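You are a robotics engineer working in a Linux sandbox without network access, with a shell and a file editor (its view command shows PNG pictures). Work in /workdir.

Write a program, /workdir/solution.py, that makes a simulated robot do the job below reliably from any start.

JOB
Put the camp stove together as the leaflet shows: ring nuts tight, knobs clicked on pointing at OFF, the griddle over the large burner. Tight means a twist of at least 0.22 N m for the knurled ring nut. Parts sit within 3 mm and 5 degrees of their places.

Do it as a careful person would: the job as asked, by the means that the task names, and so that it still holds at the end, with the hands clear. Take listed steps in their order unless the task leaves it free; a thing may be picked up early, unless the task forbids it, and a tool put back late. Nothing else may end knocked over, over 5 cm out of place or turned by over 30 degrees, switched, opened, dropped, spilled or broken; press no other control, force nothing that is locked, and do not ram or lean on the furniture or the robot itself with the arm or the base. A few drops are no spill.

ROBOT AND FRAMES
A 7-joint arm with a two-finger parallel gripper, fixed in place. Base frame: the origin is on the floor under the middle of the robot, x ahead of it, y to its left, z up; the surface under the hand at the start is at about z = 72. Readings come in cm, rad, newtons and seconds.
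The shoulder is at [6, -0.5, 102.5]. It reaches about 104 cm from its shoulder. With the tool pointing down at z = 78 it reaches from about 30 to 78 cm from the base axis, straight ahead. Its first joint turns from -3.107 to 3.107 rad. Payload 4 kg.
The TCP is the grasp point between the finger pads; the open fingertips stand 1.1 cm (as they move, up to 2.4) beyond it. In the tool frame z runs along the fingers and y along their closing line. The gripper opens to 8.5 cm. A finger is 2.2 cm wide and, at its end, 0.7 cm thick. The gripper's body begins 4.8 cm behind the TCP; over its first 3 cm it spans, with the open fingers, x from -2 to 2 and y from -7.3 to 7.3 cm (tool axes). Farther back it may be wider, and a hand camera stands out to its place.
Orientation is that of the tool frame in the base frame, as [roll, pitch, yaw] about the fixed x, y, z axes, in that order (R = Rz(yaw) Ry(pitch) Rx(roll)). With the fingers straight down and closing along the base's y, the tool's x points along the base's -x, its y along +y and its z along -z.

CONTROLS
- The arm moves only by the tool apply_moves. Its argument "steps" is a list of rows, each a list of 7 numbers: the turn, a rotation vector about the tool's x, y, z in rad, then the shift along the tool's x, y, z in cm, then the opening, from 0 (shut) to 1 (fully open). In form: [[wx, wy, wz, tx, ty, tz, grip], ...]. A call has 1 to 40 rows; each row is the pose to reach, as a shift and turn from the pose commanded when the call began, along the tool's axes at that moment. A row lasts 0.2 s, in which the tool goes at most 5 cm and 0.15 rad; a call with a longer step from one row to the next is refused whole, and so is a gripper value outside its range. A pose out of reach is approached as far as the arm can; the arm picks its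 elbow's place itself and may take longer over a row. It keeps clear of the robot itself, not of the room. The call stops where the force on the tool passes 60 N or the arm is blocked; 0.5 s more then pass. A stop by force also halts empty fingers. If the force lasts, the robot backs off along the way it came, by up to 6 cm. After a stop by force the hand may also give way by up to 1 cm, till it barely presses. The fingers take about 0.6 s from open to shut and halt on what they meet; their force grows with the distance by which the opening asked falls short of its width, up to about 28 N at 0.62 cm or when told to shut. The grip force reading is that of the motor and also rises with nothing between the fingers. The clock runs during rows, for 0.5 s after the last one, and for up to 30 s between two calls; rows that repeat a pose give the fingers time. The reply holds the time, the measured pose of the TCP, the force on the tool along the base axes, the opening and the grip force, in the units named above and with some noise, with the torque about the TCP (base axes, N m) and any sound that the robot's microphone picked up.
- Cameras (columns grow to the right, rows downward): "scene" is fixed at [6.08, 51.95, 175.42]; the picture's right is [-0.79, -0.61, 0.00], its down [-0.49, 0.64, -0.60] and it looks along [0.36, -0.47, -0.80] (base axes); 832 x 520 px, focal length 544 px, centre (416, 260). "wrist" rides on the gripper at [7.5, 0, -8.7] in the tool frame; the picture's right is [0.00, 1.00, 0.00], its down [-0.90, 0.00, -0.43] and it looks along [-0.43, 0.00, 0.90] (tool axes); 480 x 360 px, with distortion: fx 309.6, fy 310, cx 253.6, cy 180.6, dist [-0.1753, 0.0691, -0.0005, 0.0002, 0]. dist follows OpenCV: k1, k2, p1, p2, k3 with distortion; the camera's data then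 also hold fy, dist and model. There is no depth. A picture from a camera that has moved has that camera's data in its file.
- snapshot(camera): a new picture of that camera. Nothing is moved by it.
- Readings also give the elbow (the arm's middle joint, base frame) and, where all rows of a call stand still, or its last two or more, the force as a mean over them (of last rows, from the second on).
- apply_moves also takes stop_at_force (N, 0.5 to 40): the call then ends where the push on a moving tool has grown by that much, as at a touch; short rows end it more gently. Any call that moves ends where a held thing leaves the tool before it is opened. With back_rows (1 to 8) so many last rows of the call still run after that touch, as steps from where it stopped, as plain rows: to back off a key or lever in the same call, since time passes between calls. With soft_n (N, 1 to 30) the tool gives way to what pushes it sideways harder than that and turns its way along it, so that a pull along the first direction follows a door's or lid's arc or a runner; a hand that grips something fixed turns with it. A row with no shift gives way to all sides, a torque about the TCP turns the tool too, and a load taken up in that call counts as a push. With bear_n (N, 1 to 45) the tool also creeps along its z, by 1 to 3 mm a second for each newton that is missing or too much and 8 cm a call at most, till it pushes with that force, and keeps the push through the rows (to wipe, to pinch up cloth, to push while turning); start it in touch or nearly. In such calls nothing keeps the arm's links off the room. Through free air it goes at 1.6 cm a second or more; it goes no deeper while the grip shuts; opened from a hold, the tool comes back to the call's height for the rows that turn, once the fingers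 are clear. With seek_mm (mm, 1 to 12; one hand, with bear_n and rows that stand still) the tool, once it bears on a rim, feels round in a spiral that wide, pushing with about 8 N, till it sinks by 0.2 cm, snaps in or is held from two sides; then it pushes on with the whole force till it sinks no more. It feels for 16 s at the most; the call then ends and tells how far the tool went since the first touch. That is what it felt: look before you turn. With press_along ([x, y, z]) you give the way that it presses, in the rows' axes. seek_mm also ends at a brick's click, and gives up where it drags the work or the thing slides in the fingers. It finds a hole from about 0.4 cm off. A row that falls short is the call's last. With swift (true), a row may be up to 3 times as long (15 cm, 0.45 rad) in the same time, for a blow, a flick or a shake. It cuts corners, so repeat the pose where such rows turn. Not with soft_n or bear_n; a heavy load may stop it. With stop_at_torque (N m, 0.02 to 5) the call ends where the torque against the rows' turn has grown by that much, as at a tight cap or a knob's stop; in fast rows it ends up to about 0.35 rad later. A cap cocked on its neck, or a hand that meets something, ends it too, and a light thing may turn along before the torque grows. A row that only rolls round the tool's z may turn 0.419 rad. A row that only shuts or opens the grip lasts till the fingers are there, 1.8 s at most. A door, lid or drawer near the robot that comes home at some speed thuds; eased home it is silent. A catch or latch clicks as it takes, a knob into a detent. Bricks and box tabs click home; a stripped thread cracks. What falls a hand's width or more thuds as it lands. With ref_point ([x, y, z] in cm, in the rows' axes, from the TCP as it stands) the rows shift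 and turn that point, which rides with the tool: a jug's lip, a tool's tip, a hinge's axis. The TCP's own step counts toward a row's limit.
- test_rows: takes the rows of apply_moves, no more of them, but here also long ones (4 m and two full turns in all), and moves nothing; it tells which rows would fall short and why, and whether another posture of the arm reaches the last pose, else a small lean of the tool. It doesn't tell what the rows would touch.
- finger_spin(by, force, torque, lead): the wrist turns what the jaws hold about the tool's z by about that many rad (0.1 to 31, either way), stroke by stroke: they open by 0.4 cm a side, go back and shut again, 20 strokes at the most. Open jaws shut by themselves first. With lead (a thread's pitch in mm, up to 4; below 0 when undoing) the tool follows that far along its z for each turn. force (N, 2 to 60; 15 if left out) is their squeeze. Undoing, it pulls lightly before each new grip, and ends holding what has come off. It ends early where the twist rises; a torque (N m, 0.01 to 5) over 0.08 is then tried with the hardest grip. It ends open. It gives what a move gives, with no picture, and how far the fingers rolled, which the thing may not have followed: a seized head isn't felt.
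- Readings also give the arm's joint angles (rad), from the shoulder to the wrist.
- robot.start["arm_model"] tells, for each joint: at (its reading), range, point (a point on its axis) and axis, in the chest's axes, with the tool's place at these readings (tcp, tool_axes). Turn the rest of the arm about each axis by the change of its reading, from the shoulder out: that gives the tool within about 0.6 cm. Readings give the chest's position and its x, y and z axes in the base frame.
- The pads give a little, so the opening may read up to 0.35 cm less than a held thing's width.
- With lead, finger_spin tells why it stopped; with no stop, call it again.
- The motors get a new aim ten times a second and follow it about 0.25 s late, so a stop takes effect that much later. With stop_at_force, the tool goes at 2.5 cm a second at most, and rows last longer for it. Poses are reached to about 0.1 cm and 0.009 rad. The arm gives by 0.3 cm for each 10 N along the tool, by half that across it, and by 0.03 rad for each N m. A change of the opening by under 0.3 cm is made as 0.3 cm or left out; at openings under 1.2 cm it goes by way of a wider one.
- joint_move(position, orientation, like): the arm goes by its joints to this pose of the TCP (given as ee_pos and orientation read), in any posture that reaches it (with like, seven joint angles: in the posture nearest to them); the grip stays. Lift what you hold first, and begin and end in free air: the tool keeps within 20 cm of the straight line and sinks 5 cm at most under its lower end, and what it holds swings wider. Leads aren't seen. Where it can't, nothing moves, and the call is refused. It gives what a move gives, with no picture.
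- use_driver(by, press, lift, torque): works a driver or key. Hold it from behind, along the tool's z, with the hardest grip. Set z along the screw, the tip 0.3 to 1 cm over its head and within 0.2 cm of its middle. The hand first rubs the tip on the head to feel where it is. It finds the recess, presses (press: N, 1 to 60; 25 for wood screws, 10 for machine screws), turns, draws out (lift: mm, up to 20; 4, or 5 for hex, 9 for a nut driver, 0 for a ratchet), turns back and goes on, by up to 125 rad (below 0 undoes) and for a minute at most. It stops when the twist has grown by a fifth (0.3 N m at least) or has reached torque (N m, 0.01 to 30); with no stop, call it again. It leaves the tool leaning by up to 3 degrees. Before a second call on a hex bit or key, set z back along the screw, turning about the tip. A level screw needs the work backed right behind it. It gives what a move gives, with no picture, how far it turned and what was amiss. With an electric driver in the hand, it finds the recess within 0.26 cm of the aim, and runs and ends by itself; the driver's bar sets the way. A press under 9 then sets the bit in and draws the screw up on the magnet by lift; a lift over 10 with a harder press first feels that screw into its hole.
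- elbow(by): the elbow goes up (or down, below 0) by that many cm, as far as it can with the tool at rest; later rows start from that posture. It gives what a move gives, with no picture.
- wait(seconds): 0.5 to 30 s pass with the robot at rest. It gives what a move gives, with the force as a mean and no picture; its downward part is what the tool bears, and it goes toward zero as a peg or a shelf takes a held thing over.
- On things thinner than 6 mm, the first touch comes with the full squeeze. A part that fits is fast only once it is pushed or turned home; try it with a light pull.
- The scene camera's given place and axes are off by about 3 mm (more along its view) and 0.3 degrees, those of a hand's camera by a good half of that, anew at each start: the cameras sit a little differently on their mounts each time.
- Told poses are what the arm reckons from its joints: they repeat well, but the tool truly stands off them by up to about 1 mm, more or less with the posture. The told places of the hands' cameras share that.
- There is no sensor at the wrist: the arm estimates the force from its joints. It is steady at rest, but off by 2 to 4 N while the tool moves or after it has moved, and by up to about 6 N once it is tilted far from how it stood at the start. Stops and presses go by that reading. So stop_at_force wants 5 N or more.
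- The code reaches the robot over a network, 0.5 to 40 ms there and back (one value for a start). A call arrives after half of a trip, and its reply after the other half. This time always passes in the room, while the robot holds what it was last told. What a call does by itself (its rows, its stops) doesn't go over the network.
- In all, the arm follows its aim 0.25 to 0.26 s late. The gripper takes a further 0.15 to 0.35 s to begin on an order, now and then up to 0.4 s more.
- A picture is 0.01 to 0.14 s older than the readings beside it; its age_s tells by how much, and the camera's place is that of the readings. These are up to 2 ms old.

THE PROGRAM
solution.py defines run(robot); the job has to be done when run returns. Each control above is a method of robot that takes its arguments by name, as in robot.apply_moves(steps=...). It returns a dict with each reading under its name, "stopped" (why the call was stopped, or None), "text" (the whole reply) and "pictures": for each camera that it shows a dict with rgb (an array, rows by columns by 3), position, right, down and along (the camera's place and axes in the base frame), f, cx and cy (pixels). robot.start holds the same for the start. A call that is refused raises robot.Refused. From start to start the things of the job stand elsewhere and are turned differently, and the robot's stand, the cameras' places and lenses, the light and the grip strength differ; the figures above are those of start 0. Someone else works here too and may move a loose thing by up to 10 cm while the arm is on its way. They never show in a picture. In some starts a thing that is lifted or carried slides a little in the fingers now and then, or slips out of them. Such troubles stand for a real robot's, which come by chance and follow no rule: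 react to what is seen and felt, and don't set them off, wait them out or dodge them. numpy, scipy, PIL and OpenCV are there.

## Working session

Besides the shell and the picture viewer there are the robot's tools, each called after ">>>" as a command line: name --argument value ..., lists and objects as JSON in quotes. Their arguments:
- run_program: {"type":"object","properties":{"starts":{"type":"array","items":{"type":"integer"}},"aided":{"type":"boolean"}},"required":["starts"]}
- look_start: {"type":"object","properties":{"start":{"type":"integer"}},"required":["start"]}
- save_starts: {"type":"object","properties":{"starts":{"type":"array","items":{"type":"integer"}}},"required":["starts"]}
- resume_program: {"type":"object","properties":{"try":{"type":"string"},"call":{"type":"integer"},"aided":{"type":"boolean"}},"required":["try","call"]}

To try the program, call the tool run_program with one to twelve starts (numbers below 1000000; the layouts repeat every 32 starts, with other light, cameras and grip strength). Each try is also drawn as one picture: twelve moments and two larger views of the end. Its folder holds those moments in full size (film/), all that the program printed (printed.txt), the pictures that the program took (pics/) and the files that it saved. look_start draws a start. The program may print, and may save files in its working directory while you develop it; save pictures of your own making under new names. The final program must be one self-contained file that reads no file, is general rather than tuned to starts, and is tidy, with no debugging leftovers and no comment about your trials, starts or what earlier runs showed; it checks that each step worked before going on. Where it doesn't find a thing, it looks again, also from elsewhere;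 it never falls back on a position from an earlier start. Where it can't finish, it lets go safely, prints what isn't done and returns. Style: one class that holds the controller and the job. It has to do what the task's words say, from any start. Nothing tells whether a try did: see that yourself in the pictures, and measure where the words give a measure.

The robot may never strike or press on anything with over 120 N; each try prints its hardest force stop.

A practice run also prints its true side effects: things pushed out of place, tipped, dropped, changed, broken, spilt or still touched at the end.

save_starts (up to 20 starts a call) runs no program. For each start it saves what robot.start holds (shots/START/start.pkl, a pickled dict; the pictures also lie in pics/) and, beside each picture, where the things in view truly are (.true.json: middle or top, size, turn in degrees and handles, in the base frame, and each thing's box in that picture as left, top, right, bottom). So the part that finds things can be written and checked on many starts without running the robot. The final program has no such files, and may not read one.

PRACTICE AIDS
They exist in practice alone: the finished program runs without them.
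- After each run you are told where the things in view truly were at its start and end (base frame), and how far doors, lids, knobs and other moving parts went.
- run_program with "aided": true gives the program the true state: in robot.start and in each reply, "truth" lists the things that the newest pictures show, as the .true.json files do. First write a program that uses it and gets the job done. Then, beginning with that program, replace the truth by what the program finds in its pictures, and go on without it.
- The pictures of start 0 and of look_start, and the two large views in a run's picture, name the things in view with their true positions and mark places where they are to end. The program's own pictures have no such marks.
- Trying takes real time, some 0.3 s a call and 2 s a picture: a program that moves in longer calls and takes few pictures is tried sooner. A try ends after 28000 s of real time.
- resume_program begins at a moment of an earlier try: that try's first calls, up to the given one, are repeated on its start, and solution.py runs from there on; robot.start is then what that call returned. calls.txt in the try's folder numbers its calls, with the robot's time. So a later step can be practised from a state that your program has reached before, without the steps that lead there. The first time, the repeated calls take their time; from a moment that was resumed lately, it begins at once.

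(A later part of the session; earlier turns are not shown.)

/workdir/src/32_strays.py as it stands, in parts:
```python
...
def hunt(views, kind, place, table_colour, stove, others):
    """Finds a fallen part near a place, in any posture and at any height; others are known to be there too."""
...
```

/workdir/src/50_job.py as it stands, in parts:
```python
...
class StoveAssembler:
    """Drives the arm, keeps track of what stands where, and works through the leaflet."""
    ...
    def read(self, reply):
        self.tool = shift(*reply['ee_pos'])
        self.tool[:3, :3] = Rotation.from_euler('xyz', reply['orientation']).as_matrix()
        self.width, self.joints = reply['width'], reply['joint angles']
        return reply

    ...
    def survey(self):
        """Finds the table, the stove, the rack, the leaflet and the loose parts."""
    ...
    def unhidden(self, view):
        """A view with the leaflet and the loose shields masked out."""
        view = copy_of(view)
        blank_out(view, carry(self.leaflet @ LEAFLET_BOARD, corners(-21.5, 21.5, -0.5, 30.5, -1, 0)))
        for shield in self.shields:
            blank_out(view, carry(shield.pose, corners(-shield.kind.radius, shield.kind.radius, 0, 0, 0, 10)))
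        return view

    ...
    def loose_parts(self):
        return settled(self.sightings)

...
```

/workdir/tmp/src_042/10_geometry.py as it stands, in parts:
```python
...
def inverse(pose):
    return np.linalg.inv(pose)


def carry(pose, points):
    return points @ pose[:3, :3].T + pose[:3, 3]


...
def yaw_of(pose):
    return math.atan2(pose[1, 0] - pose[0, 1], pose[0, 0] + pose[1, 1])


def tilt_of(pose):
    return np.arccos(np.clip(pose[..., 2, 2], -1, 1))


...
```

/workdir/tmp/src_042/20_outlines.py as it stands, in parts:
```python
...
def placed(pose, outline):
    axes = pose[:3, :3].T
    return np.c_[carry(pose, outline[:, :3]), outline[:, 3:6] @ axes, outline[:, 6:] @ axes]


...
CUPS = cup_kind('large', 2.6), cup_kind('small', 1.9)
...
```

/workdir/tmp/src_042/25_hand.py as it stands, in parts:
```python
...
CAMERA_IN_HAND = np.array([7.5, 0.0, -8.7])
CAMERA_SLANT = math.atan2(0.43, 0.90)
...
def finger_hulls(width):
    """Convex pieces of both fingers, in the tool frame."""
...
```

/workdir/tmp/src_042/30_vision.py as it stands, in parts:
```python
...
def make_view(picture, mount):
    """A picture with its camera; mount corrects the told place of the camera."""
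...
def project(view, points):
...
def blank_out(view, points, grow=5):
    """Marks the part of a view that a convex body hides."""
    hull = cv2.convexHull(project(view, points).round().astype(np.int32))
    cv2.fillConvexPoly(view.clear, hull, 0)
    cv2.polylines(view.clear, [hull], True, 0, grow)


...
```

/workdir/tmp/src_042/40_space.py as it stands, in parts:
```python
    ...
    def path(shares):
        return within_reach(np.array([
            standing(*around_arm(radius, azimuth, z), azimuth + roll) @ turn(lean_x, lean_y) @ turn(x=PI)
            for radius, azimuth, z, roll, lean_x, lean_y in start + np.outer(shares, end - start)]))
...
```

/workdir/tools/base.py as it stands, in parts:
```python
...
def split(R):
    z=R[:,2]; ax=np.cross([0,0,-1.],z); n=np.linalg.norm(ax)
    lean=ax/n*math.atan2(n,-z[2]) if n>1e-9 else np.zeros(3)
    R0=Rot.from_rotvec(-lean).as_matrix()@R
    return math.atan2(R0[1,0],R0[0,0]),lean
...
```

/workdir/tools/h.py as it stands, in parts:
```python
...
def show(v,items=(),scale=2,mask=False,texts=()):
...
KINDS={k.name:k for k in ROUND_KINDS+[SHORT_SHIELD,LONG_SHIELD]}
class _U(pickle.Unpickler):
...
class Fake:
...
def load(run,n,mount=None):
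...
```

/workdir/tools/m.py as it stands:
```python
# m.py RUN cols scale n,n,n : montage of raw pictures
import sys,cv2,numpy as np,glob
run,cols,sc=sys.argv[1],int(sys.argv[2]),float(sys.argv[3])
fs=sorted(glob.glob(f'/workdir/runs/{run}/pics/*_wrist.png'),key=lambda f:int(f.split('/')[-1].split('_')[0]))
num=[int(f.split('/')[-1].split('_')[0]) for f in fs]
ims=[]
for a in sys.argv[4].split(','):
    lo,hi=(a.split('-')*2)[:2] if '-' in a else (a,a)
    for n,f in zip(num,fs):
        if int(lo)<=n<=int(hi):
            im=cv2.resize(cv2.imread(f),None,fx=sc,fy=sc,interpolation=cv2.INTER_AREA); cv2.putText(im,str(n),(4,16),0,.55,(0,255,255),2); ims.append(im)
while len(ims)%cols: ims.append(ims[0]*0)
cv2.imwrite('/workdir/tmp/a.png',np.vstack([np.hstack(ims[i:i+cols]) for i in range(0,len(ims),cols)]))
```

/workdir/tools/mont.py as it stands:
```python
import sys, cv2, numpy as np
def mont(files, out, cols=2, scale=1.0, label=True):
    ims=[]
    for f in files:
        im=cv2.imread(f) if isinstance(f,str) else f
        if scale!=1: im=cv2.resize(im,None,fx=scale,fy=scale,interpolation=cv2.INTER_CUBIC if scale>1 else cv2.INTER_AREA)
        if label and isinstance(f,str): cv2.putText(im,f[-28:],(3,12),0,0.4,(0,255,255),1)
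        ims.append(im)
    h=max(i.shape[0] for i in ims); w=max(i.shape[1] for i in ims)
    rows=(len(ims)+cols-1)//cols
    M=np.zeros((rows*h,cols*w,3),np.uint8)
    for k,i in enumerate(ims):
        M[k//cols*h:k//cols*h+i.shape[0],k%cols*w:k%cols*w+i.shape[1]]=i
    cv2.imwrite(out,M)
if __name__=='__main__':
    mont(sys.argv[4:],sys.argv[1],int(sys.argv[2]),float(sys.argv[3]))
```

View /workdir/tmp/a.png

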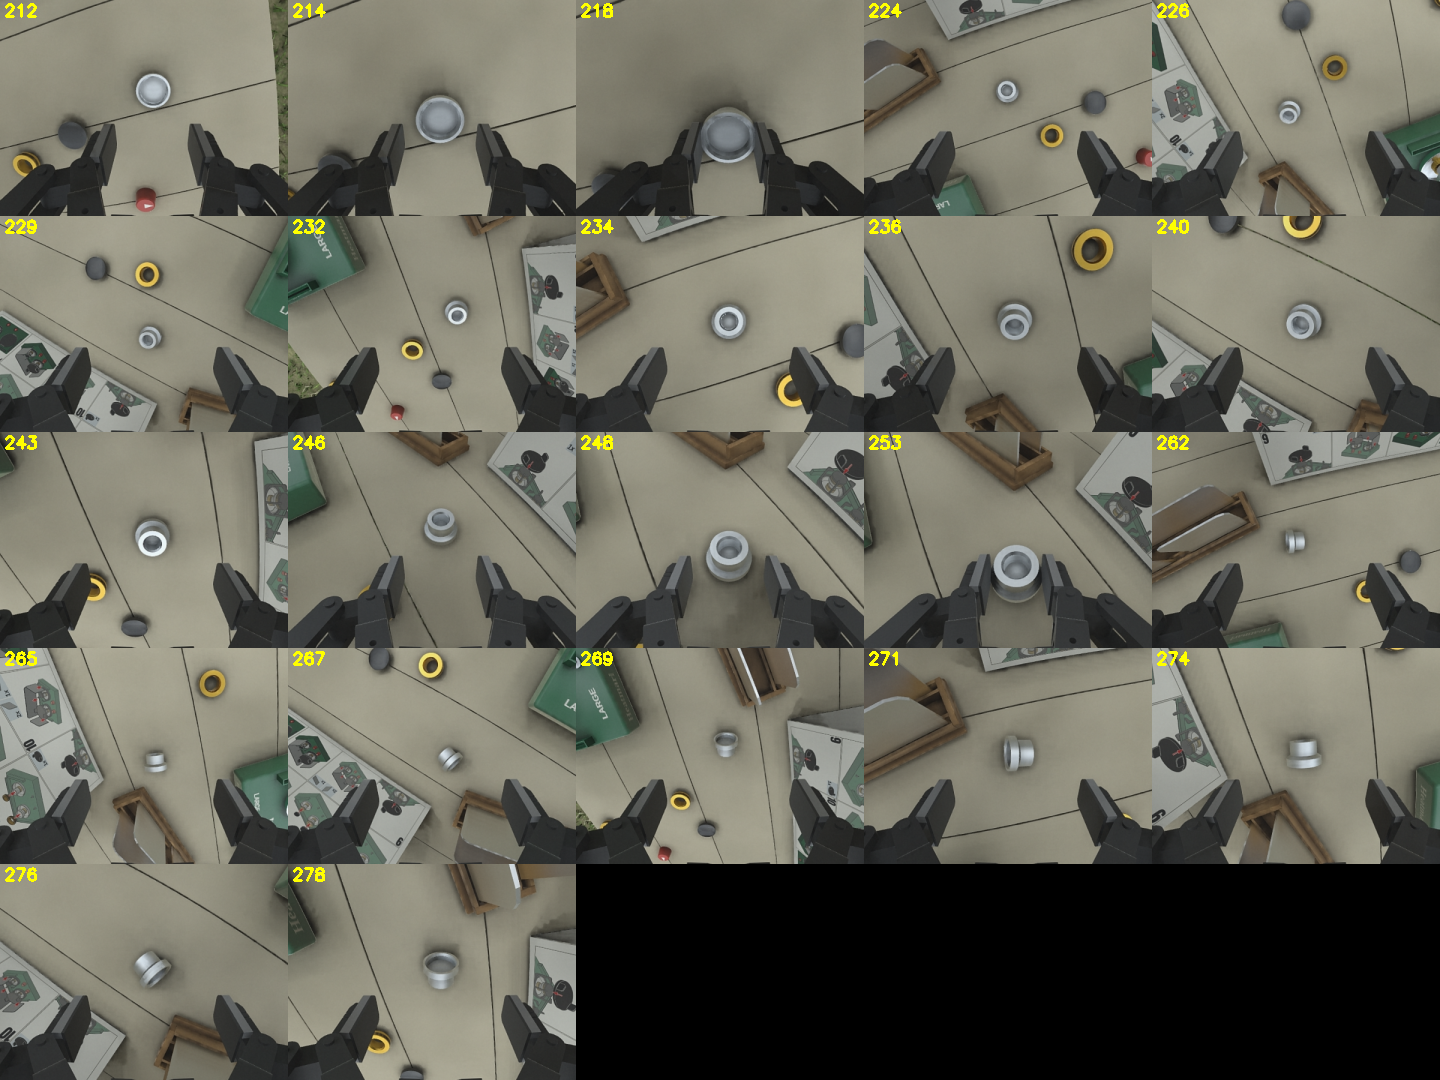

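```bash
cd /workdir; cat tools/h.py | head -40; ls runs/045_start202/pics | grep png | tail -22 | tr '\n' ' '; ls tools
```

```text
import sys, glob, pickle, json, time
sys.path.insert(0,'/workdir/tools')
exec(''.join(open(f).read() for f in sorted(glob.glob('/workdir/src/[0-8]*.py'))))
from mont import mont
np.set_printoptions(precision=2,suppress=True,linewidth=170)
def rec(run,n): return pickle.load(open(glob.glob(f'{run}/v_{n:03d}_*.pkl')[0],'rb'))
def loadv(run,n,mount=np.eye(4)):
    r=rec(run,n); v=make_view(r['pic'],mount); v.r=r; v.raw=r['pic']['rgb']
    v.tool=shift(*r['p']); v.tool[:3,:3]=r['R']
    if 'dist' in r['pic']:
        for h in finger_hulls(r['width']): blank_out(v,carry(v.tool,h))
    return v
def truth(s): return json.load(open(f'/workdir/shots/{s%32}/pics/000_scene.true.json'))['things']
def show(v,items=(),scale=2,mask=False,texts=()):
    im=cv2.resize(v.raw[...,::-1],None,fx=scale,fy=scale,interpolation=cv2.INTER_CUBIC)
    if mask:
        m=cv2.resize(v.clear,None,fx=scale,fy=scale)<.5; im[m,0]=200
    for o in items:
        vis=((v.pose[:3,3]-o[:,:3])*o[:,6:]).sum(1)>0
        for u in (project(v,o[vis,:3])+.5)*scale-.5:
            if np.all(np.abs(u)<1e4): cv2.circle(im,(int(u[0]*16),int(u[1]*16)),12,(255,0,255),-1,cv2.LINE_AA,4)
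    for p,t in texts:
        u=project(v,p)*scale; cv2.putText(im,t,(int(u[0]),int(u[1])),0,.45,(0,255,255),1)
    return im
import io as _io, functools, os
KINDS={k.name:k for k in ROUND_KINDS+[SHORT_SHIELD,LONG_SHIELD]}
class _U(pickle.Unpickler):
    def persistent_load(self,n): return KINDS[n]
@functools.lru_cache(None)
def metas(run):
    m=pickle.load(open(f'/workdir/runs/{run}/meta.pkl','rb'))
    keys=sorted(k for k in m if isinstance(k,int))
    fs=sorted((f for f in glob.glob(f'/workdir/runs/{run}/pics/*.png') if not os.path.basename(f).startswith('000_')),key=lambda f:int(os.path.basename(f).split('_')[0]))
    for k,f in zip(keys,fs[-len(keys):]): m[k]['file']=f
    return {k:m[k] for k in keys}
class Fake:
    start=dict(ee_pos=[43,0,110],orientation=[PI,0,0],width=8.5,**{'joint angles':[0]*7})
def load(run,n,mount=None):
    m=metas(run)[n]; pic=json.load(open(m['file'][:-3]+'json')); pic['rgb']=cv2.imread(m['file'])[...,::-1]
    wrist='dist' in pic
331_wrist.png 333_wrist.png 337_wrist.png 340_wrist.png 342_wrist.png 344_wrist.png 346_wrist.png 348_wrist.png 350_wrist.png 353_wrist.png 356_wrist.png 359_wrist.png 361_wrist.png 363_wrist.png 365_wrist.png 367_wrist.png 369_wrist.png 372_wrist.png 374_wrist.png 376_wrist.png 378_wrist.png 380_wrist.png base.py
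build.py
c1.py
cal1.py
data.py
dbg.py
ed.py
ex1.py
ex2.py
ex3.py
ex4.py
ex5.py
ex6.py
geo.py
h.py
handbox.py
k1.py
lay.py
m.py
map.py
meas1.py
meas2.py
meas3.py
mont.py
q.py
q2.py
r1.py
r2.py
r3.py
s.py
t1.py
t10.py
t11.py
t12.py
t13.py
t14.py
t15.py
t16.py
t17.py
t18.py
t19.py
t2.py
t20.py
t21.py
t22.py
t23.py
t24.py
t25.py
t26.py
t27.py
t28.py
t29.py
t3.py
t30.py
t31.py
t32.py
t33.py
t34.py
t35.py
t4.py
t40.py
t41.py
t42.py
t5.py
t6.py
t7.py
t8.py
t9.py
u.py
v.py
x_data.py
x_drop.py
x_e2e.py
x_face.py
x_flip.py
x_knob.py
x_knob2.py
x_knob3.py
x_knob4.py
x_probe.py
x_shield.py
x_shield2.py
x_sup.py
z.py
```

```bash
cd /workdir; cat > tools/raw.py <<'E'
exec(open('/workdir/tools/h.py').read())
def pics(run): 
    fs=[f for f in glob.glob(f'/workdir/runs/{run}/pics/*.png') if not os.path.basename(f).startswith('000_')]
    return sorted(fs,key=lambda f:int(os.path.basename(f).split('_')[0]))
def picture(f):
    p=json.load(open(f[:-3]+'json')); p['rgb']=np.ascontiguousarray(cv2.imread(f)[...,::-1]); return p
CAM=np.eye(4); CAM[:3,:3]=np.array([[0,1,0],[-math.cos(CAMERA_SLANT),0,-math.sin(CAMERA_SLANT)],[-math.sin(CAMERA_SLANT),0,math.cos(CAMERA_SLANT)]]).T; CAM[:3,3]=CAMERA_IN_HAND
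def rawview(run,n,mount=np.eye(4),width=8.5):
    p=picture(f'/workdir/runs/{run}/pics/{n:03d}_wrist.png'); v=make_view(p,mount); v.raw=p['rgb']; v.tool=v.told@inverse(CAM)
    for h in finger_hulls(width): blank_out(v,carry(v.tool,h))
    return v
def surveyed(run):
    f=f'/workdir/tmp/sv_{run}.pkl'
    j=StoveAssembler(Fake())
    if os.path.exists(f): vars(j).update(_U(open(f,'rb')).load()); return j
    it=iter(pics(run))
    def look():
        g=next(it); return rawview(run,int(os.path.basename(g).split('_')[0]),j.mount)
    j.look=look; j.travel=lambda *a,**k: None; j.unwind=lambda: None; j.look_at=lambda *a,**k: look()
    j.robot=SimpleNamespace(snapshot=lambda camera: {'pictures':{'scene':picture(next(it))}})
    j.survey()
    class P(pickle.Pickler):
        def persistent_id(self,o): return o.name if isinstance(o,SimpleNamespace) and any(o is k for k in KINDS.values()) else None
    P(open(f,'wb')).dump({k:v for k,v in vars(j).items() if k not in ('robot','look','travel','unwind','look_at','hints')})
    return j
E
cat > tools/c2.py <<'E'
exec(open('/workdir/tools/raw.py').read())
run='045_start202'; j=surveyed(run); print(j.stove[:3,3], j.mount[:3,3]); k=CUPS[1]
others=[p for p in j.loose_parts() if p.kind.family in ('ring','top','knob','support','griddle')]
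ims=[]
for ns in ((262,265,267,269),(271,274,276,278)):
    views=[j.unhidden(rawview(run,n,j.mount)) for n in ns]
    f=hunt(views,k,np.array([60,32,74.]),j.table_colour,j.stove,others)
    print(f.match,math.degrees(tilt_of(f.pose)),(f.pose@k.middle)[:3,3])
    for v in views:
        im=show(v,[placed(f.pose,k.body)],4); u=(project(v,np.array([59.8,34,73.7]))*4).astype(int); ims.append(im[max(u[1]-170,0):u[1]+170,u[0]-170:u[0]+170])
mont(ims,'/workdir/tmp/a.png',4,1)
print([ (round(math.degrees(tilt_of(r))), (r@k.middle)[2,3].round(2)) for r in k.rests])
E
python3 tools/c2.py
```

```text
[28.4  31.64 77.  ] [ 0.08  0.25 -0.14]
0.51586217 73.30075576600639 [59.67 34.09 73.72]
0.677456 116.4331924250584 [72.81 36.48 74.06]
[(0, np.float64(1.25)), (73, np.float64(1.72)), (90, np.float64(1.9)), (180, np.float64(1.25))]
```

View /workdir/tmp/a.png

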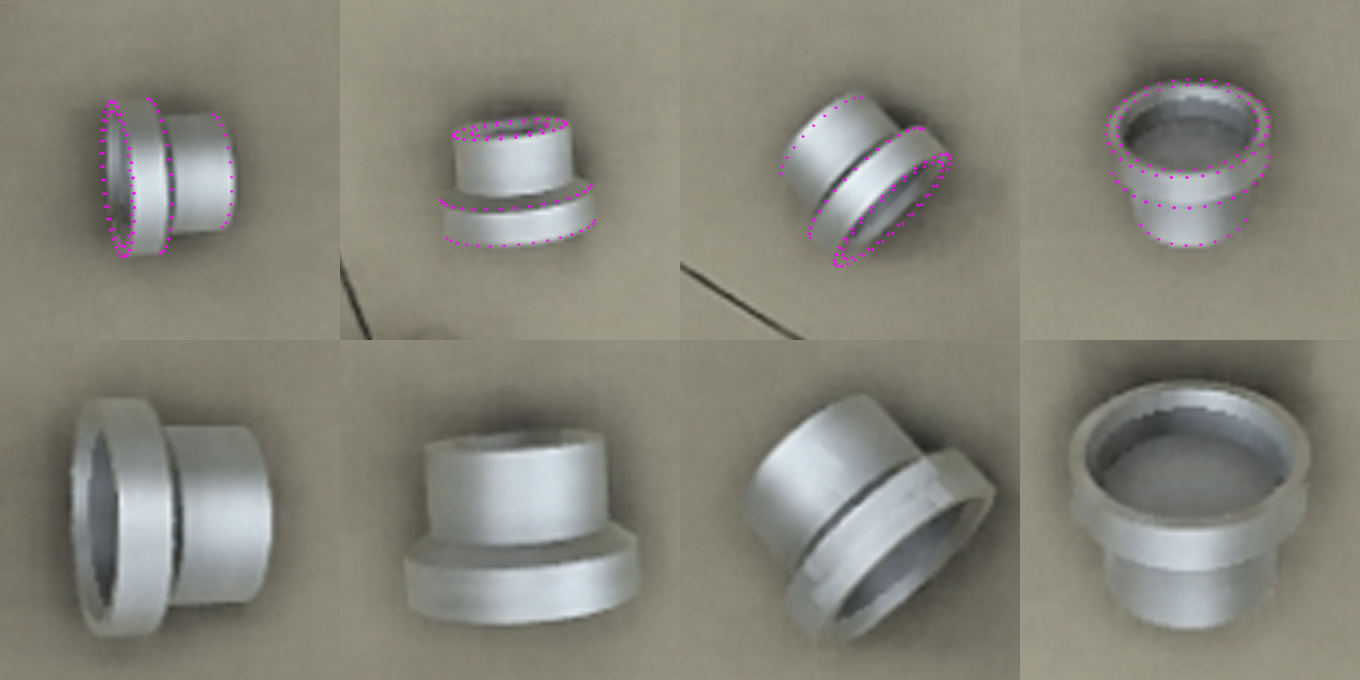

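```bash
cd /workdir; cat > tools/c3.py <<'E'
exec(open('/workdir/tools/raw.py').read())
run='045_start202'; j=surveyed(run); k=CUPS[1]
others=[p for p in j.loose_parts() if p.kind.family in ('ring','top','knob','support','griddle')]
_max=max
def max(a,*b,**kw):
    if 'default' in kw and 'key' in kw:
        for f in sorted(a,key=lambda f:-f.match)[:7]: print('   m%.2f seen %.2f t%.0f'%(f.match,f.seen,math.degrees(tilt_of(f.pose))),(f.pose@k.middle)[:3,3])
    return _max(a,*b,**kw)
print(j.leaflet[:3,3], math.degrees(yaw_of(j.leaflet)))
for ns in ((262,265,267,269),(271,274,276,278),(340,342,344,346),(348,350,353,356)):
    views=[j.unhidden(rawview(run,n,j.mount)) for n in ns]
    f=hunt(views,k,np.array([60,34,74.]),j.table_colour,j.stove,others); print()
for f in pics(run)[-26:]:
    p=picture(f); print(f[-13:-10],p['position'],p['along'],p['down'])
E
python3 tools/c3.py; head -30 tools/t42.py; grep -l "hunt" tools/*.py
```

```text
[81.34 27.78 72.  ] -45.93825902811344
   m0.51 seen 1.00 t73 [59.67 34.09 73.72]
   m0.39 seen 1.00 t90 [59.59 33.43 73.9 ]
   m0.35 seen 1.00 t0 [59.45 33.81 73.25]
   m0.28 seen 1.00 t24 [59.03 33.79 73.76]
   m0.27 seen 1.00 t180 [60.06 33.55 73.25]
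   m0.20 seen 0.65 t73 [42.9  34.3  78.72]
   m0.16 seen 0.41 t180 [41.07 32.43 78.25]

   m0.61 seen 0.62 t116 [75.07 34.15 74.1 ]
   m0.50 seen 0.55 t115 [74.94 33.02 75.6 ]
   m0.49 seen 0.48 t116 [75.78 33.4  74.13]
   m0.43 seen 1.00 t73 [59.65 34.07 73.72]
   m0.39 seen 1.00 t90 [60.12 33.76 73.9 ]
   m0.32 seen 0.50 t117 [74.22 34.11 75.39]
   m0.31 seen 0.49 t117 [74.71 33.4  75.64]

   m0.51 seen 1.00 t77 [59.72 34.02 73.66]
   m0.41 seen 1.00 t90 [59.91 33.63 73.9 ]
   m0.35 seen 1.00 t73 [59.29 34.37 73.72]
   m0.33 seen 1.00 t111 [58.93 34.78 76.16]
   m0.32 seen 1.00 t0 [59.46 33.55 73.25]
   m0.31 seen 1.00 t72 [59.09 34.42 73.48]
   m0.31 seen 1.00 t20 [59.79 33.86 73.49]

   m0.62 seen 0.60 t116 [73.8  34.95 74.84]
   m0.62 seen 0.60 t116 [73.8  34.95 74.84]
   m0.45 seen 0.39 t116 [72.89 36.3  74.22]
   m0.42 seen 1.00 t73 [59.68 34.14 73.72]
   m0.39 seen 1.00 t90 [59.89 33.68 73.9 ]
   m0.36 seen 0.31 t118 [71.38 37.23 74.85]
   m0.33 seen 1.00 t0 [59.58 33.98 73.25]

322 [59.48, 33.74, 104.0] [0.0003, 0.0023, -1.0] [-0.8457, -0.5336, -0.0015]
324 [66.08, 22.52, 101.1] [-0.2209, 0.3695, -0.9026] [-0.4562, 0.7788, 0.4305]
327 [50.64, 28.22, 102.18] [0.2919, 0.1842, -0.9385] [0.1838, 0.9522, 0.2441]
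329 [52.19, 44.65, 101.06] [0.2379, -0.363, -0.9009] [0.5062, -0.7453, 0.434]
331 [59.62, 34.07, 93.7] [-0.0023, -0.0012, -1.0] [-0.8435, -0.5371, 0.0026]
333 [64.08, 26.62, 91.66] [-0.225, 0.373, -0.9002] [-0.4616, 0.7728, 0.4356]
337 [53.82, 30.39, 92.55] [0.2902, 0.1806, -0.9398] [0.1801, 0.9542, 0.2389]
340 [54.73, 41.34, 91.81] [0.2386, -0.3602, -0.9019] [0.5035, -0.7483, 0.432]
342 [60.8, 23.12, 104.16] [0.0012, 0.005, -1.0] [-0.921, -0.3895, -0.003]
344 [65.52, 11.04, 101.14] [-0.1603, 0.402, -0.9015] [-0.3262, 0.8405, 0.4327]
346 [51.24, 19.3, 102.28] [0.3139, 0.1336, -0.94] [0.7704, -0.6145, 0.1699]
348 [55.15, 35.27, 101.05] [0.186, -0.3969, -0.8988] [0.3773, -0.8158, 0.4383]
350 [59.84, 34.37, 93.54] [0.0022, -0.0039, -1.0] [-0.844, -0.5363, 0.0002]
353 [64.33, 26.78, 91.53] [-0.2239, 0.3718, -0.9009] [-0.4615, 0.7738, 0.434]
356 [54.11, 30.57, 92.37] [0.2849, 0.1857, -0.9404] [0.179, 0.9535, 0.2425]
359 [54.96, 41.55, 91.57] [0.2419, -0.3614, -0.9005] [0.5036, -0.7466, 0.4349]
361 [43.71, -1.28, 104.09] [0.0018, -0.0008, -1.0] [-0.9994, 0.0351, -0.0019]
363 [42.8, -14.39, 101.11] [0.0302, 0.4301, -0.9023] [0.0628, 0.9001, 0.4311]
365 [33.33, -0.95, 102.24] [0.3446, -0.0146, -0.9387] [0.4387, -0.8815, 0.1747]
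367 [43.74, 11.72, 101.13] [-0.0051, -0.4356, -0.9002] [-0.0045, -0.9002, 0.4356]
369 [32.99, -12.58, 104.56] [0.0044, -0.0021, -1.0] [-0.5749, 0.8182, -0.0043]
372 [29.08, -20.37, 102.5] [0.1918, 0.3914, -0.9] [0.4031, 0.8048, 0.4358]
374 [26.77, -9.63, 103.35] [0.3097, -0.1401, -0.9405] [0.0653, -0.9836, 0.168]
376 [36.45, -4.49, 102.55] [-0.1694, -0.4015, -0.9] [-0.3542, -0.8274, 0.4358]
378 [-22.42, 67.17, 104.15] [0.0037, -0.0005, -1.0] [0.391, -0.9204, 0.002]
380 [-10.06, 71.86, 101.09] [-0.4076, -0.1585, -0.8993] [-0.7177, -0.5532, 0.4228]
import glob,re,numpy as np,collections
K=collections.defaultdict(list)
for f in sorted(glob.glob('/workdir/runs/0*/log.txt')):
    run=f.split('/')[-2]
    if run[:3] not in ('020','022','023','028','029','033','037','042','043','044'): continue
    out=[]
    for l in open(f):
        if 'STEP' in l: k=l.split()[-1]
        if 'hold SLID' in l:
            m=re.findall(r'\[([^\]]*)\]',l); v=np.array(m[1].split(),float); r=np.array(m[2].split(),float)
            if np.linalg.norm(v)>.25: out.append(f'{k}{v[2]:+.1f}/{np.hypot(*v[:2]):.1f}'); K[k].append(round(v[2],1))
        if 'SLIP' in l or 'has slipped' in l: out.append(k.upper())
        m=re.search(r'press 12.0 gap (\S+)',l)
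        if m and float(m[1])>.25 and not (out and out[-1].startswith('shield')): out.append('shield-'+m[1])
    print(run,*out)
for k,v in K.items(): print(k,sorted(map(float,v)))
tools/c2.py
tools/c3.py
tools/dbg.py
tools/t15.py
tools/t16.py
tools/t17.py
tools/t30.py
tools/t33.py
tools/t34.py
tools/u.py
```

```bash
cd /workdir; for f in runs/0*/log.txt; do grep -H "SLIP" $f | sed 's/\/log.txt:/ /; s/runs\///' | cut -c1-150; done | awk '{k=$0; sub(/^[^ ]* \[[^]]*\] /,"",k); print substr($1,1,12), k}' | sort -u -k2 | sort -k1,1 | head -90; python3 tools/m.py 045_start204 5 0.6 560-640
```

```text
011_start25 SLIP ring nut tool [41.96, 25.9, 82.94] since grip 4.4 moved [ 0.37 11.18  8.29]
018_start36 SLIP griddle tool [35.96, 58.87, 87.3] since grip 4.5 moved [ 4.53 -4.9  11.68]
018_start51 SLIP pan support tool [55.76, -11.95, 81.26] since grip 21.4 moved [ 11.49 -59.25   3.64]
018_start57 SLIP knob tool [43.16, 27.59, 88.48] since grip 22.9 moved [ 41.88 -33.34  13.45]
018_start57 SLIP pan support tool [30.78, 42.28, 90.57] since grip 7.0 moved [-13.16  21.26  12.94]
018_start57 SLIP pan support tool [34.82, 35.92, 90.55] since grip 6.1 moved [-4.99 18.16 12.92]
020_start115 SLIP drip bowl tool [71.13, -22.58, 86.98] since grip 3.9 moved [-0.08  0.   12.23]
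020_start115 SLIP drip bowl tool [72.69, -19.44, 76.84] since grip 1.6 moved [ 0.02 -0.01  2.04]
022_start129 SLIP small burner top tool [61.54, 23.63, 76.89] since grip 1.6 moved [0.01 0.01 2.06]
022_start130 SLIP griddle tool [17.73, 45.02, 87.43] since grip 4.5 moved [ 7.84 -4.01 11.81]
022_start131 SLIP drip bowl tool [56.09, -17.31, 87.38] since grip 4.7 moved [-0.6   4.36 12.62]
022_start131 SLIP drip bowl tool [58.85, -38.27, 86.77] since grip 4.1 moved [-0.02 -0.02 11.98]
022_start131 SLIP griddle tool [33.86, 28.04, 82.04] since grip 3.3 moved [-0.03  0.03  6.34]
022_start131 SLIP griddle tool [39.8, 26.18, 86.29] since grip 4.1 moved [ 0.44 -1.99 10.7 ]
022_start131 SLIP pan support tool [52.07, 47.81, 81.88] since grip 1.2 moved [ 0.05 -0.09  1.09]
023_start144 SLIP griddle tool [15.17, 44.12, 78.71] since grip 1.7 moved [-0.05  0.01  3.01]
023_start144 SLIP small flame ring tool [52.51, 24.52, 82.82] since grip 4.5 moved [-14.97  14.43   7.88]
023_start145 SLIP knob tool [17.84, 48.5, 88.1] since grip 7.8 moved [ 23.5  -22.62  13.02]
023_start145 SLIP knob tool [49.6, 26.34, 89.09] since grip 6.4 moved [-11.72  12.54  14.  ]
024_start12 SLIP drip bowl tool [68.29, -10.52, 87.08] since grip 3.9 moved [ 0.   -0.08 12.25]
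024_start15 SLIP drip bowl tool [68.59, -10.23, 76.8] since grip 1.7 moved [0.02 0.03 2.03]
024_start15 SLIP knob tool [53.66, 34.03, 88.61] since grip 6.5 moved [  9.66 -12.65  14.02]
024_start15 SLIP small burner top tool [61.19, 46.39, 85.11] since grip 14.5 moved [ 6.05 72.68 10.75]
025_start12 SLIP griddle tool [40.13, 46.27, 81.8] since grip 3.6 moved [ 0.05 -0.02  6.14]
025_start12 SLIP large burner top tool [61.06, -11.37, 77.98] since grip 6.9 moved [ 0.02 -0.01  3.99]
025_start12 SLIP large flame ring tool [56.63, -24.16, 79.04] since grip 3.4 moved [3.58 9.45 4.33]
025_start12 SLIP small flame ring tool [57.7, -14.29, 78.86] since grip 3.0 moved [-0.26  0.91  3.79]
025_start13 SLIP pan support tool [51.97, -15.27, 92.34] since grip 8.1 moved [12.3  34.48 12.06]
025_start13 SLIP small flame ring tool [49.46, -35.12, 76.88] since grip 1.9 moved [0.04 0.   2.01]
025_start15 SLIP long wind shield tool [67.8, 12.54, 86.79] since grip 2.1 moved [ 0.09 -0.01  3.18]
025_start15 SLIP pan support tool [38.08, 60.03, 81.01] since grip 8.8 moved [-3.66 17.36  0.42]
025_start15 SLIP ring nut tool [46.5, -12.48, 81.95] since grip 3.4 moved [ 0.02 -0.04  7.27]
026_start11 SLIP drip bowl tool [63.74, 25.4, 80.23] since grip 5.0 moved [-7.48  9.92  5.44]
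026_start14 SLIP drip bowl tool [57.77, -7.63, 78.5] since grip 3.0 moved [-0.15  0.54  3.68]
026_start14 SLIP large burner top tool [63.28, 55.96, 80.57] since grip 3.2 moved [ 0.05 -0.01  6.18]
026_start16 SLIP pan support tool [14.31, 75.53, 91.41] since grip 4.1 moved [ 0.01 -0.07 11.04]
026_start16 SLIP pan support tool [14.99, 74.85, 91.0] since grip 4.2 moved [ 0.03  0.01 10.76]
026_start16 SLIP small flame ring tool [67.45, 10.42, 76.85] since grip 1.6 moved [-0.02  0.05  2.01]
026_start6 SLIP pan support tool [59.09, 29.46, 94.25] since grip 6.9 moved [  2.2  -17.57  13.98]
026_start7 SLIP pan support tool [26.0, 53.04, 94.58] since grip 9.2 moved [ 33.52 -25.09  14.09]
027_start17 SLIP ring nut tool [37.51, 34.35, 82.45] since grip 1.4 moved [0.16 0.08 2.7 ]
027_start17 SLIP ring nut tool [37.55, 34.3, 82.42] since grip 1.3 moved [0.19 0.04 2.77]
027_start17 SLIP ring nut tool [37.62, 34.01, 82.57] since grip 1.4 moved [ 0.2  -0.04  2.92]
027_start17 SLIP ring nut tool [37.66, 33.99, 82.49] since grip 1.3 moved [0.22 0.11 2.83]
027_start17 SLIP ring nut tool [37.68, 33.88, 82.65] since grip 1.4 moved [0.17 0.1  2.99]
027_start17 SLIP ring nut tool [37.76, 33.84, 82.35] since grip 1.3 moved [0.17 0.07 2.43]
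027_start17 SLIP ring nut tool [37.8, 33.87, 82.51] since grip 1.4 moved [0.18 0.09 2.82]
028_start18 SLIP griddle tool [17.45, 51.07, 84.38] since grip 3.9 moved [0.08 0.04 8.68]
028_start18 SLIP pan support tool [22.79, 79.2, 89.26] since grip 3.7 moved [0.03 0.03 8.83]
028_start20 SLIP None tool [28.48, -2.07, 94.97] since grip 3.6 moved [-1.33  0.83  2.49]
029_start147 SLIP pan support tool [82.15, 37.04, 82.56] since grip 1.6 moved [0.01 0.11 2.11]
029_start148 SLIP small burner top tool [39.01, -41.51, 78.86] since grip 3.9 moved [5.25 7.85 4.05]
029_start149 SLIP small burner cup tool [53.68, -7.38, 86.72] since grip 6.0 moved [ 1.4  33.98 10.97]
029_start153 SLIP None tool [48.59, 9.2, 78.12] since grip 2.5 moved [-0.03  0.02  2.35]
029_start153 SLIP small burner cup tool [48.6, 9.21, 77.67] since grip 1.9 moved [-0.02  0.03  1.9 ]
029_start155 SLIP large burner top tool [45.84, 12.91, 85.56] since grip 7.7 moved [ 17.32 -14.12  10.96]
029_start155 SLIP pan support tool [48.67, 10.07, 93.46] since grip 6.7 moved [-16.58 -13.98  13.05]
029_start155 SLIP pan support tool [52.46, 14.19, 93.15] since grip 6.7 moved [-18.32   8.42  12.86]
033_start156 SLIP None tool [55.66, -6.9, 75.06] since grip 1.8 moved [-0.08  0.01  0.  ]
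033_start156 SLIP knob tool [63.56, 9.6, 89.13] since grip 4.6 moved [-0.68 -1.82 14.05]
033_start156 SLIP pan support tool [80.86, -14.91, 87.59] since grip 3.4 moved [ 0.02 -0.12  7.22]
033_start156 SLIP ring nut tool [23.89, -37.44, 82.34] since grip 3.3 moved [0.03 0.03 7.73]
033_start156 SLIP ring nut tool [24.69, -37.78, 76.64] since grip 1.7 moved [-0.05 -0.05  1.97]
033_start156 SLIP small burner top tool [15.84, -37.58, 83.68] since grip 4.2 moved [17.29  4.8   8.93]
033_start202 SLIP ring nut tool [49.74, 19.66, 76.6] since grip 1.6 moved [0.06 0.   1.94]
033_start204 SLIP small flame ring tool [64.23, 20.67, 76.87] since grip 1.6 moved [0.05 0.   1.99]
034_start156 SLIP knob tool [63.41, 9.19, 89.14] since grip 4.9 moved [-0.99 -2.19 14.05]
036_start156 SLIP knob tool [64.47, 9.68, 76.5] since grip 1.5 moved [-0.03 -0.02  2.03]
037_start160 SLIP small burner top tool [47.08, -26.35, 81.76] since grip 3.3 moved [3.61 8.37 6.83]
037_start162 SLIP large burner top tool [11.49, 57.75, 81.52] since grip 3.8 moved [12.2  -5.68  6.96]
037_start163 SLIP pan support tool [59.74, 17.47, 92.18] since grip 4.9 moved [-5.63 -5.45 11.87]
037_start164 SLIP pan support tool [56.37, 62.09, 92.83] since grip 4.0 moved [-0.68 -1.02 12.39]
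037_start165 SLIP long wind shield tool [50.13, 53.68, 88.59] since grip 3.6 moved [-0.8  -0.04  4.99]
038_start167 SLIP knob tool [21.7, 35.89, 83.38] since grip 25.2 moved [ 29.22 -25.23   8.38]
042_start170 SLIP pan support tool [32.57, 61.46, 82.37] since grip 1.6 moved [0.08 0.08 2.04]
042_start171 SLIP drip bowl tool [55.37, 29.22, 80.41] since grip 3.8 moved [-9.42  8.08  5.58]
042_start171 SLIP drip bowl tool [60.6, 29.06, 80.99] since grip 4.9 moved [-10.81  13.07   6.19]
042_start176 SLIP knob tool [13.3, 53.36, 79.57] since grip 3.2 moved [ 8.85 -2.35  4.57]
042_start177 SLIP pan support tool [31.35, 44.37, 87.44] since grip 12.7 moved [  4.94 -19.13   7.16]
042_start177 SLIP small flame ring tool [50.59, 24.78, 80.71] since grip 3.0 moved [-4.47  4.55  5.69]
042_start179 SLIP short wind shield tool [74.48, -4.31, 86.23] since grip 1.7 moved [ 0.08 -0.02  2.66]
042_start179 SLIP small burner top tool [55.67, -14.78, 83.29] since grip 4.0 moved [ 5.91 11.21  8.46]
043_start182 SLIP short wind shield tool [63.38, 9.89, 86.42] since grip 2.1 moved [ 0.07 -0.03  3.22]
043_start186 SLIP small flame ring tool [64.15, 21.24, 78.84] since grip 2.9 moved [-3.06  2.99  3.93]
043_start188 SLIP drip bowl tool [24.48, -51.89, 79.74] since grip 3.9 moved [10.43 11.46  4.9 ]
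043_start188 SLIP knob tool [27.49, -35.98, 89.04] since grip 7.4 moved [19.6  17.14 13.97]
043_start188 SLIP pan support tool [43.59, -11.52, 93.28] since grip 6.8 moved [-20.39   0.92  12.89]
```

View /workdir/tmp/a.png

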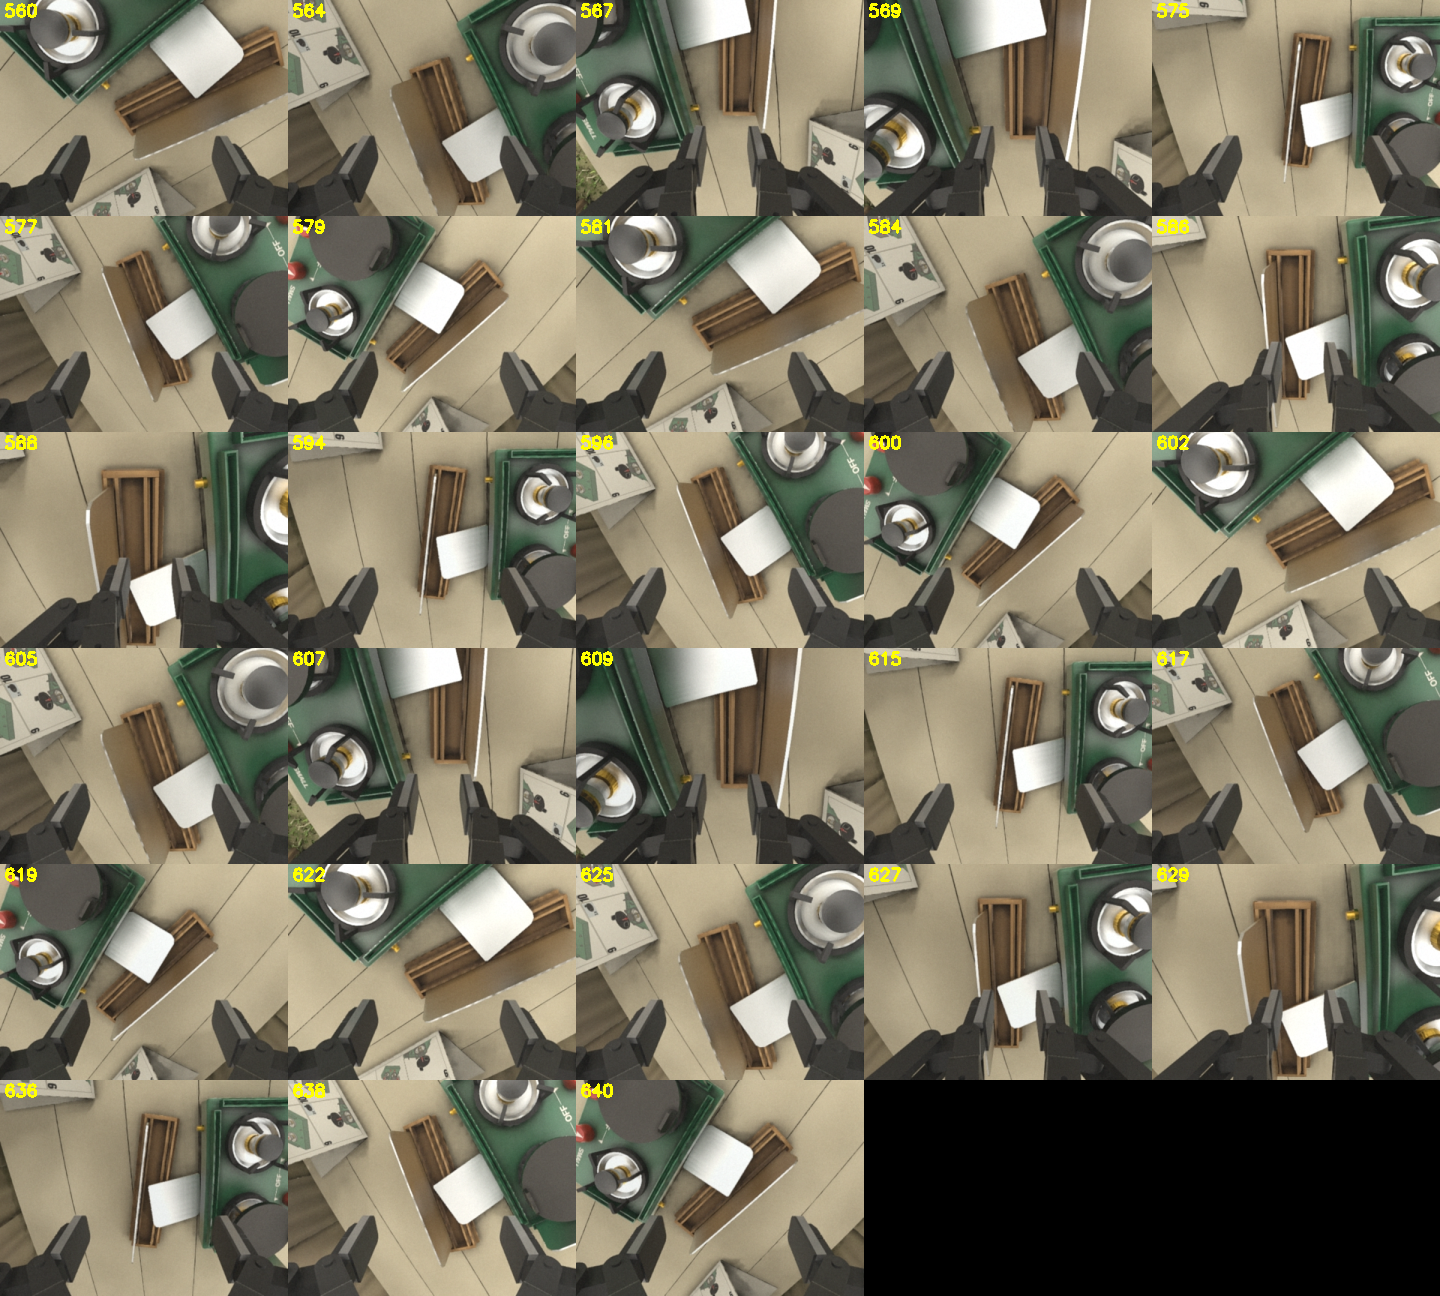

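```bash
cd /workdir; ls runs | sed 's/.*start//' | sort -n | uniq | tr '\n' ' '; echo; ls runs | grep 033; grep -h "   shield r" runs/04[23]*/log.txt runs/037*/log.txt runs/029*/log.txt | sed 's/.* m\(0\.[0-9]*\) s.*/\1/' | sort -n | tr '\n' ' ' | cut -c1-300; echo; cat > solution.py <<'E'
import numpy as np
def run(robot):
    s=robot.start
    print({k:v for k,v in s.items() if k not in ('pictures','text','arm_model')})
    print(s['text'][:600])
    print(robot.test_rows(steps=[[0,0,0,0,0,-4,1]])['text'][:600])
    r=robot.apply_moves(steps=[[0,0,0,0,0,-2,1],[0,0,0,0,0,-4,1]]); print(r['text'][:700])
E
```

```text
0 1 2 3 4 5 6 7 8 9 10 11 12 13 14 15 16 17 18 19 20 25 28 30 32 36 40 41 51 57 100 104 115 123 129 130 131 132 133 134 135 136 137 138 139 140 141 142 143 144 145 146 147 148 149 150 151 152 153 154 155 156 157 158 159 160 161 162 163 164 165 166 167 168 169 170 171 172 173 174 175 176 177 178 179 180 181 182 183 184 185 186 187 188 189 190 191 192 193 194 195 196 197 198 199 200 201 202 203 204 2004 2020 2035 2041 2047 
033_start148
033_start156
033_start2004
033_start2020
033_start2035
033_start2041
033_start2047
0.44 0.46 0.46 0.46 0.47 0.48 0.48 0.49 0.49 0.49 0.50 0.50 0.51 0.51 0.51 0.51 0.52 0.52 0.52 0.53 0.53 0.54 0.54 0.54 0.55 0.55 0.56 0.56 0.56 0.57 0.57 0.57 0.58 0.58 0.58 0.58 0.58 0.58 0.59 0.59 0.59 0.59 0.59 0.59 0.59 0.59 0.60 0.60 0.60 0.60 0.63 0.63 0.63 0.63 0.64 0.64 0.64 0.64 0.65 0.65 
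```

>>> resume_program --try "045_start202" --call 341

```text
start 202: the program ran to its end; ended at 1072 s after 2 calls; force stops 0; side effects: none; picture: runs/046_start202/film.png
truly, at the start (base frame, cm): camp stove body middle [28.2, 31.2, 75.9], turned 137.0 degrees; drip bowl middle [60.9, 31.1, 72.7], turned -24.0 degrees; large burner cup middle [44.9, 18.2, 73.2], turned 5.0 degrees; large flame ring middle [48.7, 1.4, 72.7], turned 114.0 degrees; large burner top middle [5.0, 44.9, 72.6], turned -25.0 degrees; pan support middle [28.3, 61.3, 75.3], turned -44.0 degrees; drip bowl middle [77.1, 22.3, 72.7], turned -42.0 degrees; small burner cup middle [77.9, 8.3, 73.2], turned -16.0 degrees; small flame ring middle [58.7, 19.0, 72.7], turned -99.0 degrees; small burner top middle [67.1, 14.5, 72.6], turned -86.0 degrees; pan support middle [15.8, 71.3, 75.3], turned -28.0 degrees; short wind shield middle [41.7, 53.5, 78.0], turned -33.0 degrees; short wind shield middle [54.1, 45.4, 78.0], turned -33.0 degrees; long wind shield middle [50.2, 53.0, 78.0], turned -33.0 degrees; pitta griddle middle [13.5, 53.5, 73.8], turned -48.0 degrees; knurled ring nut middle [41.0, 9.1, 72.5], turned 113.0 degrees
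truly, at the end (base frame, cm): camp stove body middle [28.1, 31.3, 75.9], turned 137.0 degrees; drip bowl middle [32.7, 25.7, 77.7], turned -81.0 degrees; large burner cup middle [32.8, 25.6, 79.8], turned -23.0 degrees; large flame ring middle [48.7, 1.4, 72.7], turned 114.0 degrees; large burner top middle [5.0, 44.9, 72.6], turned -25.0 degrees; pan support middle [28.3, 61.3, 75.3], turned -44.0 degrees; drip bowl middle [22.1, 35.3, 77.7], turned 20.0 degrees; small burner cup middle [59.8, 34.0, 73.7], turned -133.0 degrees; small flame ring middle [58.7, 19.0, 72.7], turned -99.0 degrees; small burner top middle [67.1, 14.5, 72.6], turned -86.0 degrees; pan support middle [15.8, 71.3, 75.3], turned -28.0 degrees; short wind shield middle [41.7, 53.5, 78.0], turned -33.0 degrees; short wind shield middle [54.1, 45.4, 78.0], turned -33.0 degrees; long wind shield middle [50.2, 53.0, 78.0], turned -33.0 degrees; pitta griddle middle [13.5, 53.5, 73.8], turned -48.0 degrees; knurled ring nut middle [22.2, 35.4, 77.8], turned 179.0 degrees
{'stopped': None, 'time': 1071.3, 'ee_pos': [-21.9, 62.74, 92.55], 'orientation': [-2.908, -0.167, -0.345], 'ft_force': [-0.8, -2.0, -0.7], 'torque': [0.48, -0.1, 0.37], 'width': 8.52, 'finger_force': 0.1, 'joint angles': [1.895, 1.194, -1.141, 0.572, 1.299, 1.731, -2.702], 'elbow': [-5.51, 37.21, 118.5], 'out of reach, approached as far as the arm can': "row 10 (row 10: the arm would meet the robot's body; short by 0.6 cm and 0.087 rad)", "joints allow a turn about the tool's z of": [0.349, -5.76], 'chest position': [0.01, -0.0, 102.5], 'chest axes': [[1.0, 0.0, 0.0], [0.0, 1.0, 0.0], [0.0, 0.0, 1.0]]}
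time: 1071.3
ee_pos: [-21.9, 62.74, 92.55]
orientation: [-2.908, -0.167, -0.345]
ft_force: [-0.8, -2.0, -0.7]
torque: [0.48, -0.1, 0.37]
width: 8.52
finger_force: 0.1
joint angles: [1.895, 1.194, -1.141, 0.572, 1.299, 1.731, -2.702]
elbow: [-5.51, 37.21, 118.5]
out of reach, approached as far as the arm can: row 10 (row 10: the arm would meet the robot's body; short by 0.6 cm and 0.087 rad)
joints allow a turn about the tool's z of: [0.349, -5.76]
chest position: [0.01, -0.0, 102.5]
chest axes: [[1.0, 0.0, 0.0], [0.0, 1.0, 0.0], [0.0, 0.0, 1.0]]
would fall short: row 1 (row 1: the arm would meet the robot's body; short by 3.6 cm and 0.0 rad; no clear posture reaches the last pose from here; it does with the tool turned by [0.244, -0.087, 0.035] rad about the base axes)
time: 1072.1
ee_pos: [-21.98, 62.71, 92.84]
orientation: [-2.908, -0.167, -0.344]
ft_force: [-0.4, -2.2, -1.5]
torque: [0.36, -0.11, 0.24]
width: 8.52
finger_force: 0.0
joint angles: [1.901, 1.19, -1.14, 0.56, 1.297, 1.737, -2.693]
elbow: [-5.72, 37.1, 118.61]
out of reach, approached as far as the arm can: row 1 (row 1: the arm would meet the robot's body; short by 1.6 cm and 0.0 rad)
joints allow a turn about the tool's z of: [0.349, -5.76]
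chest position: [0.01, -0.0, 102.5]
chest axes: [[1.0, 0.0, 0.0], [0.0, 1.0, 0.0], [0.0, 0.0, 1.0]]
```

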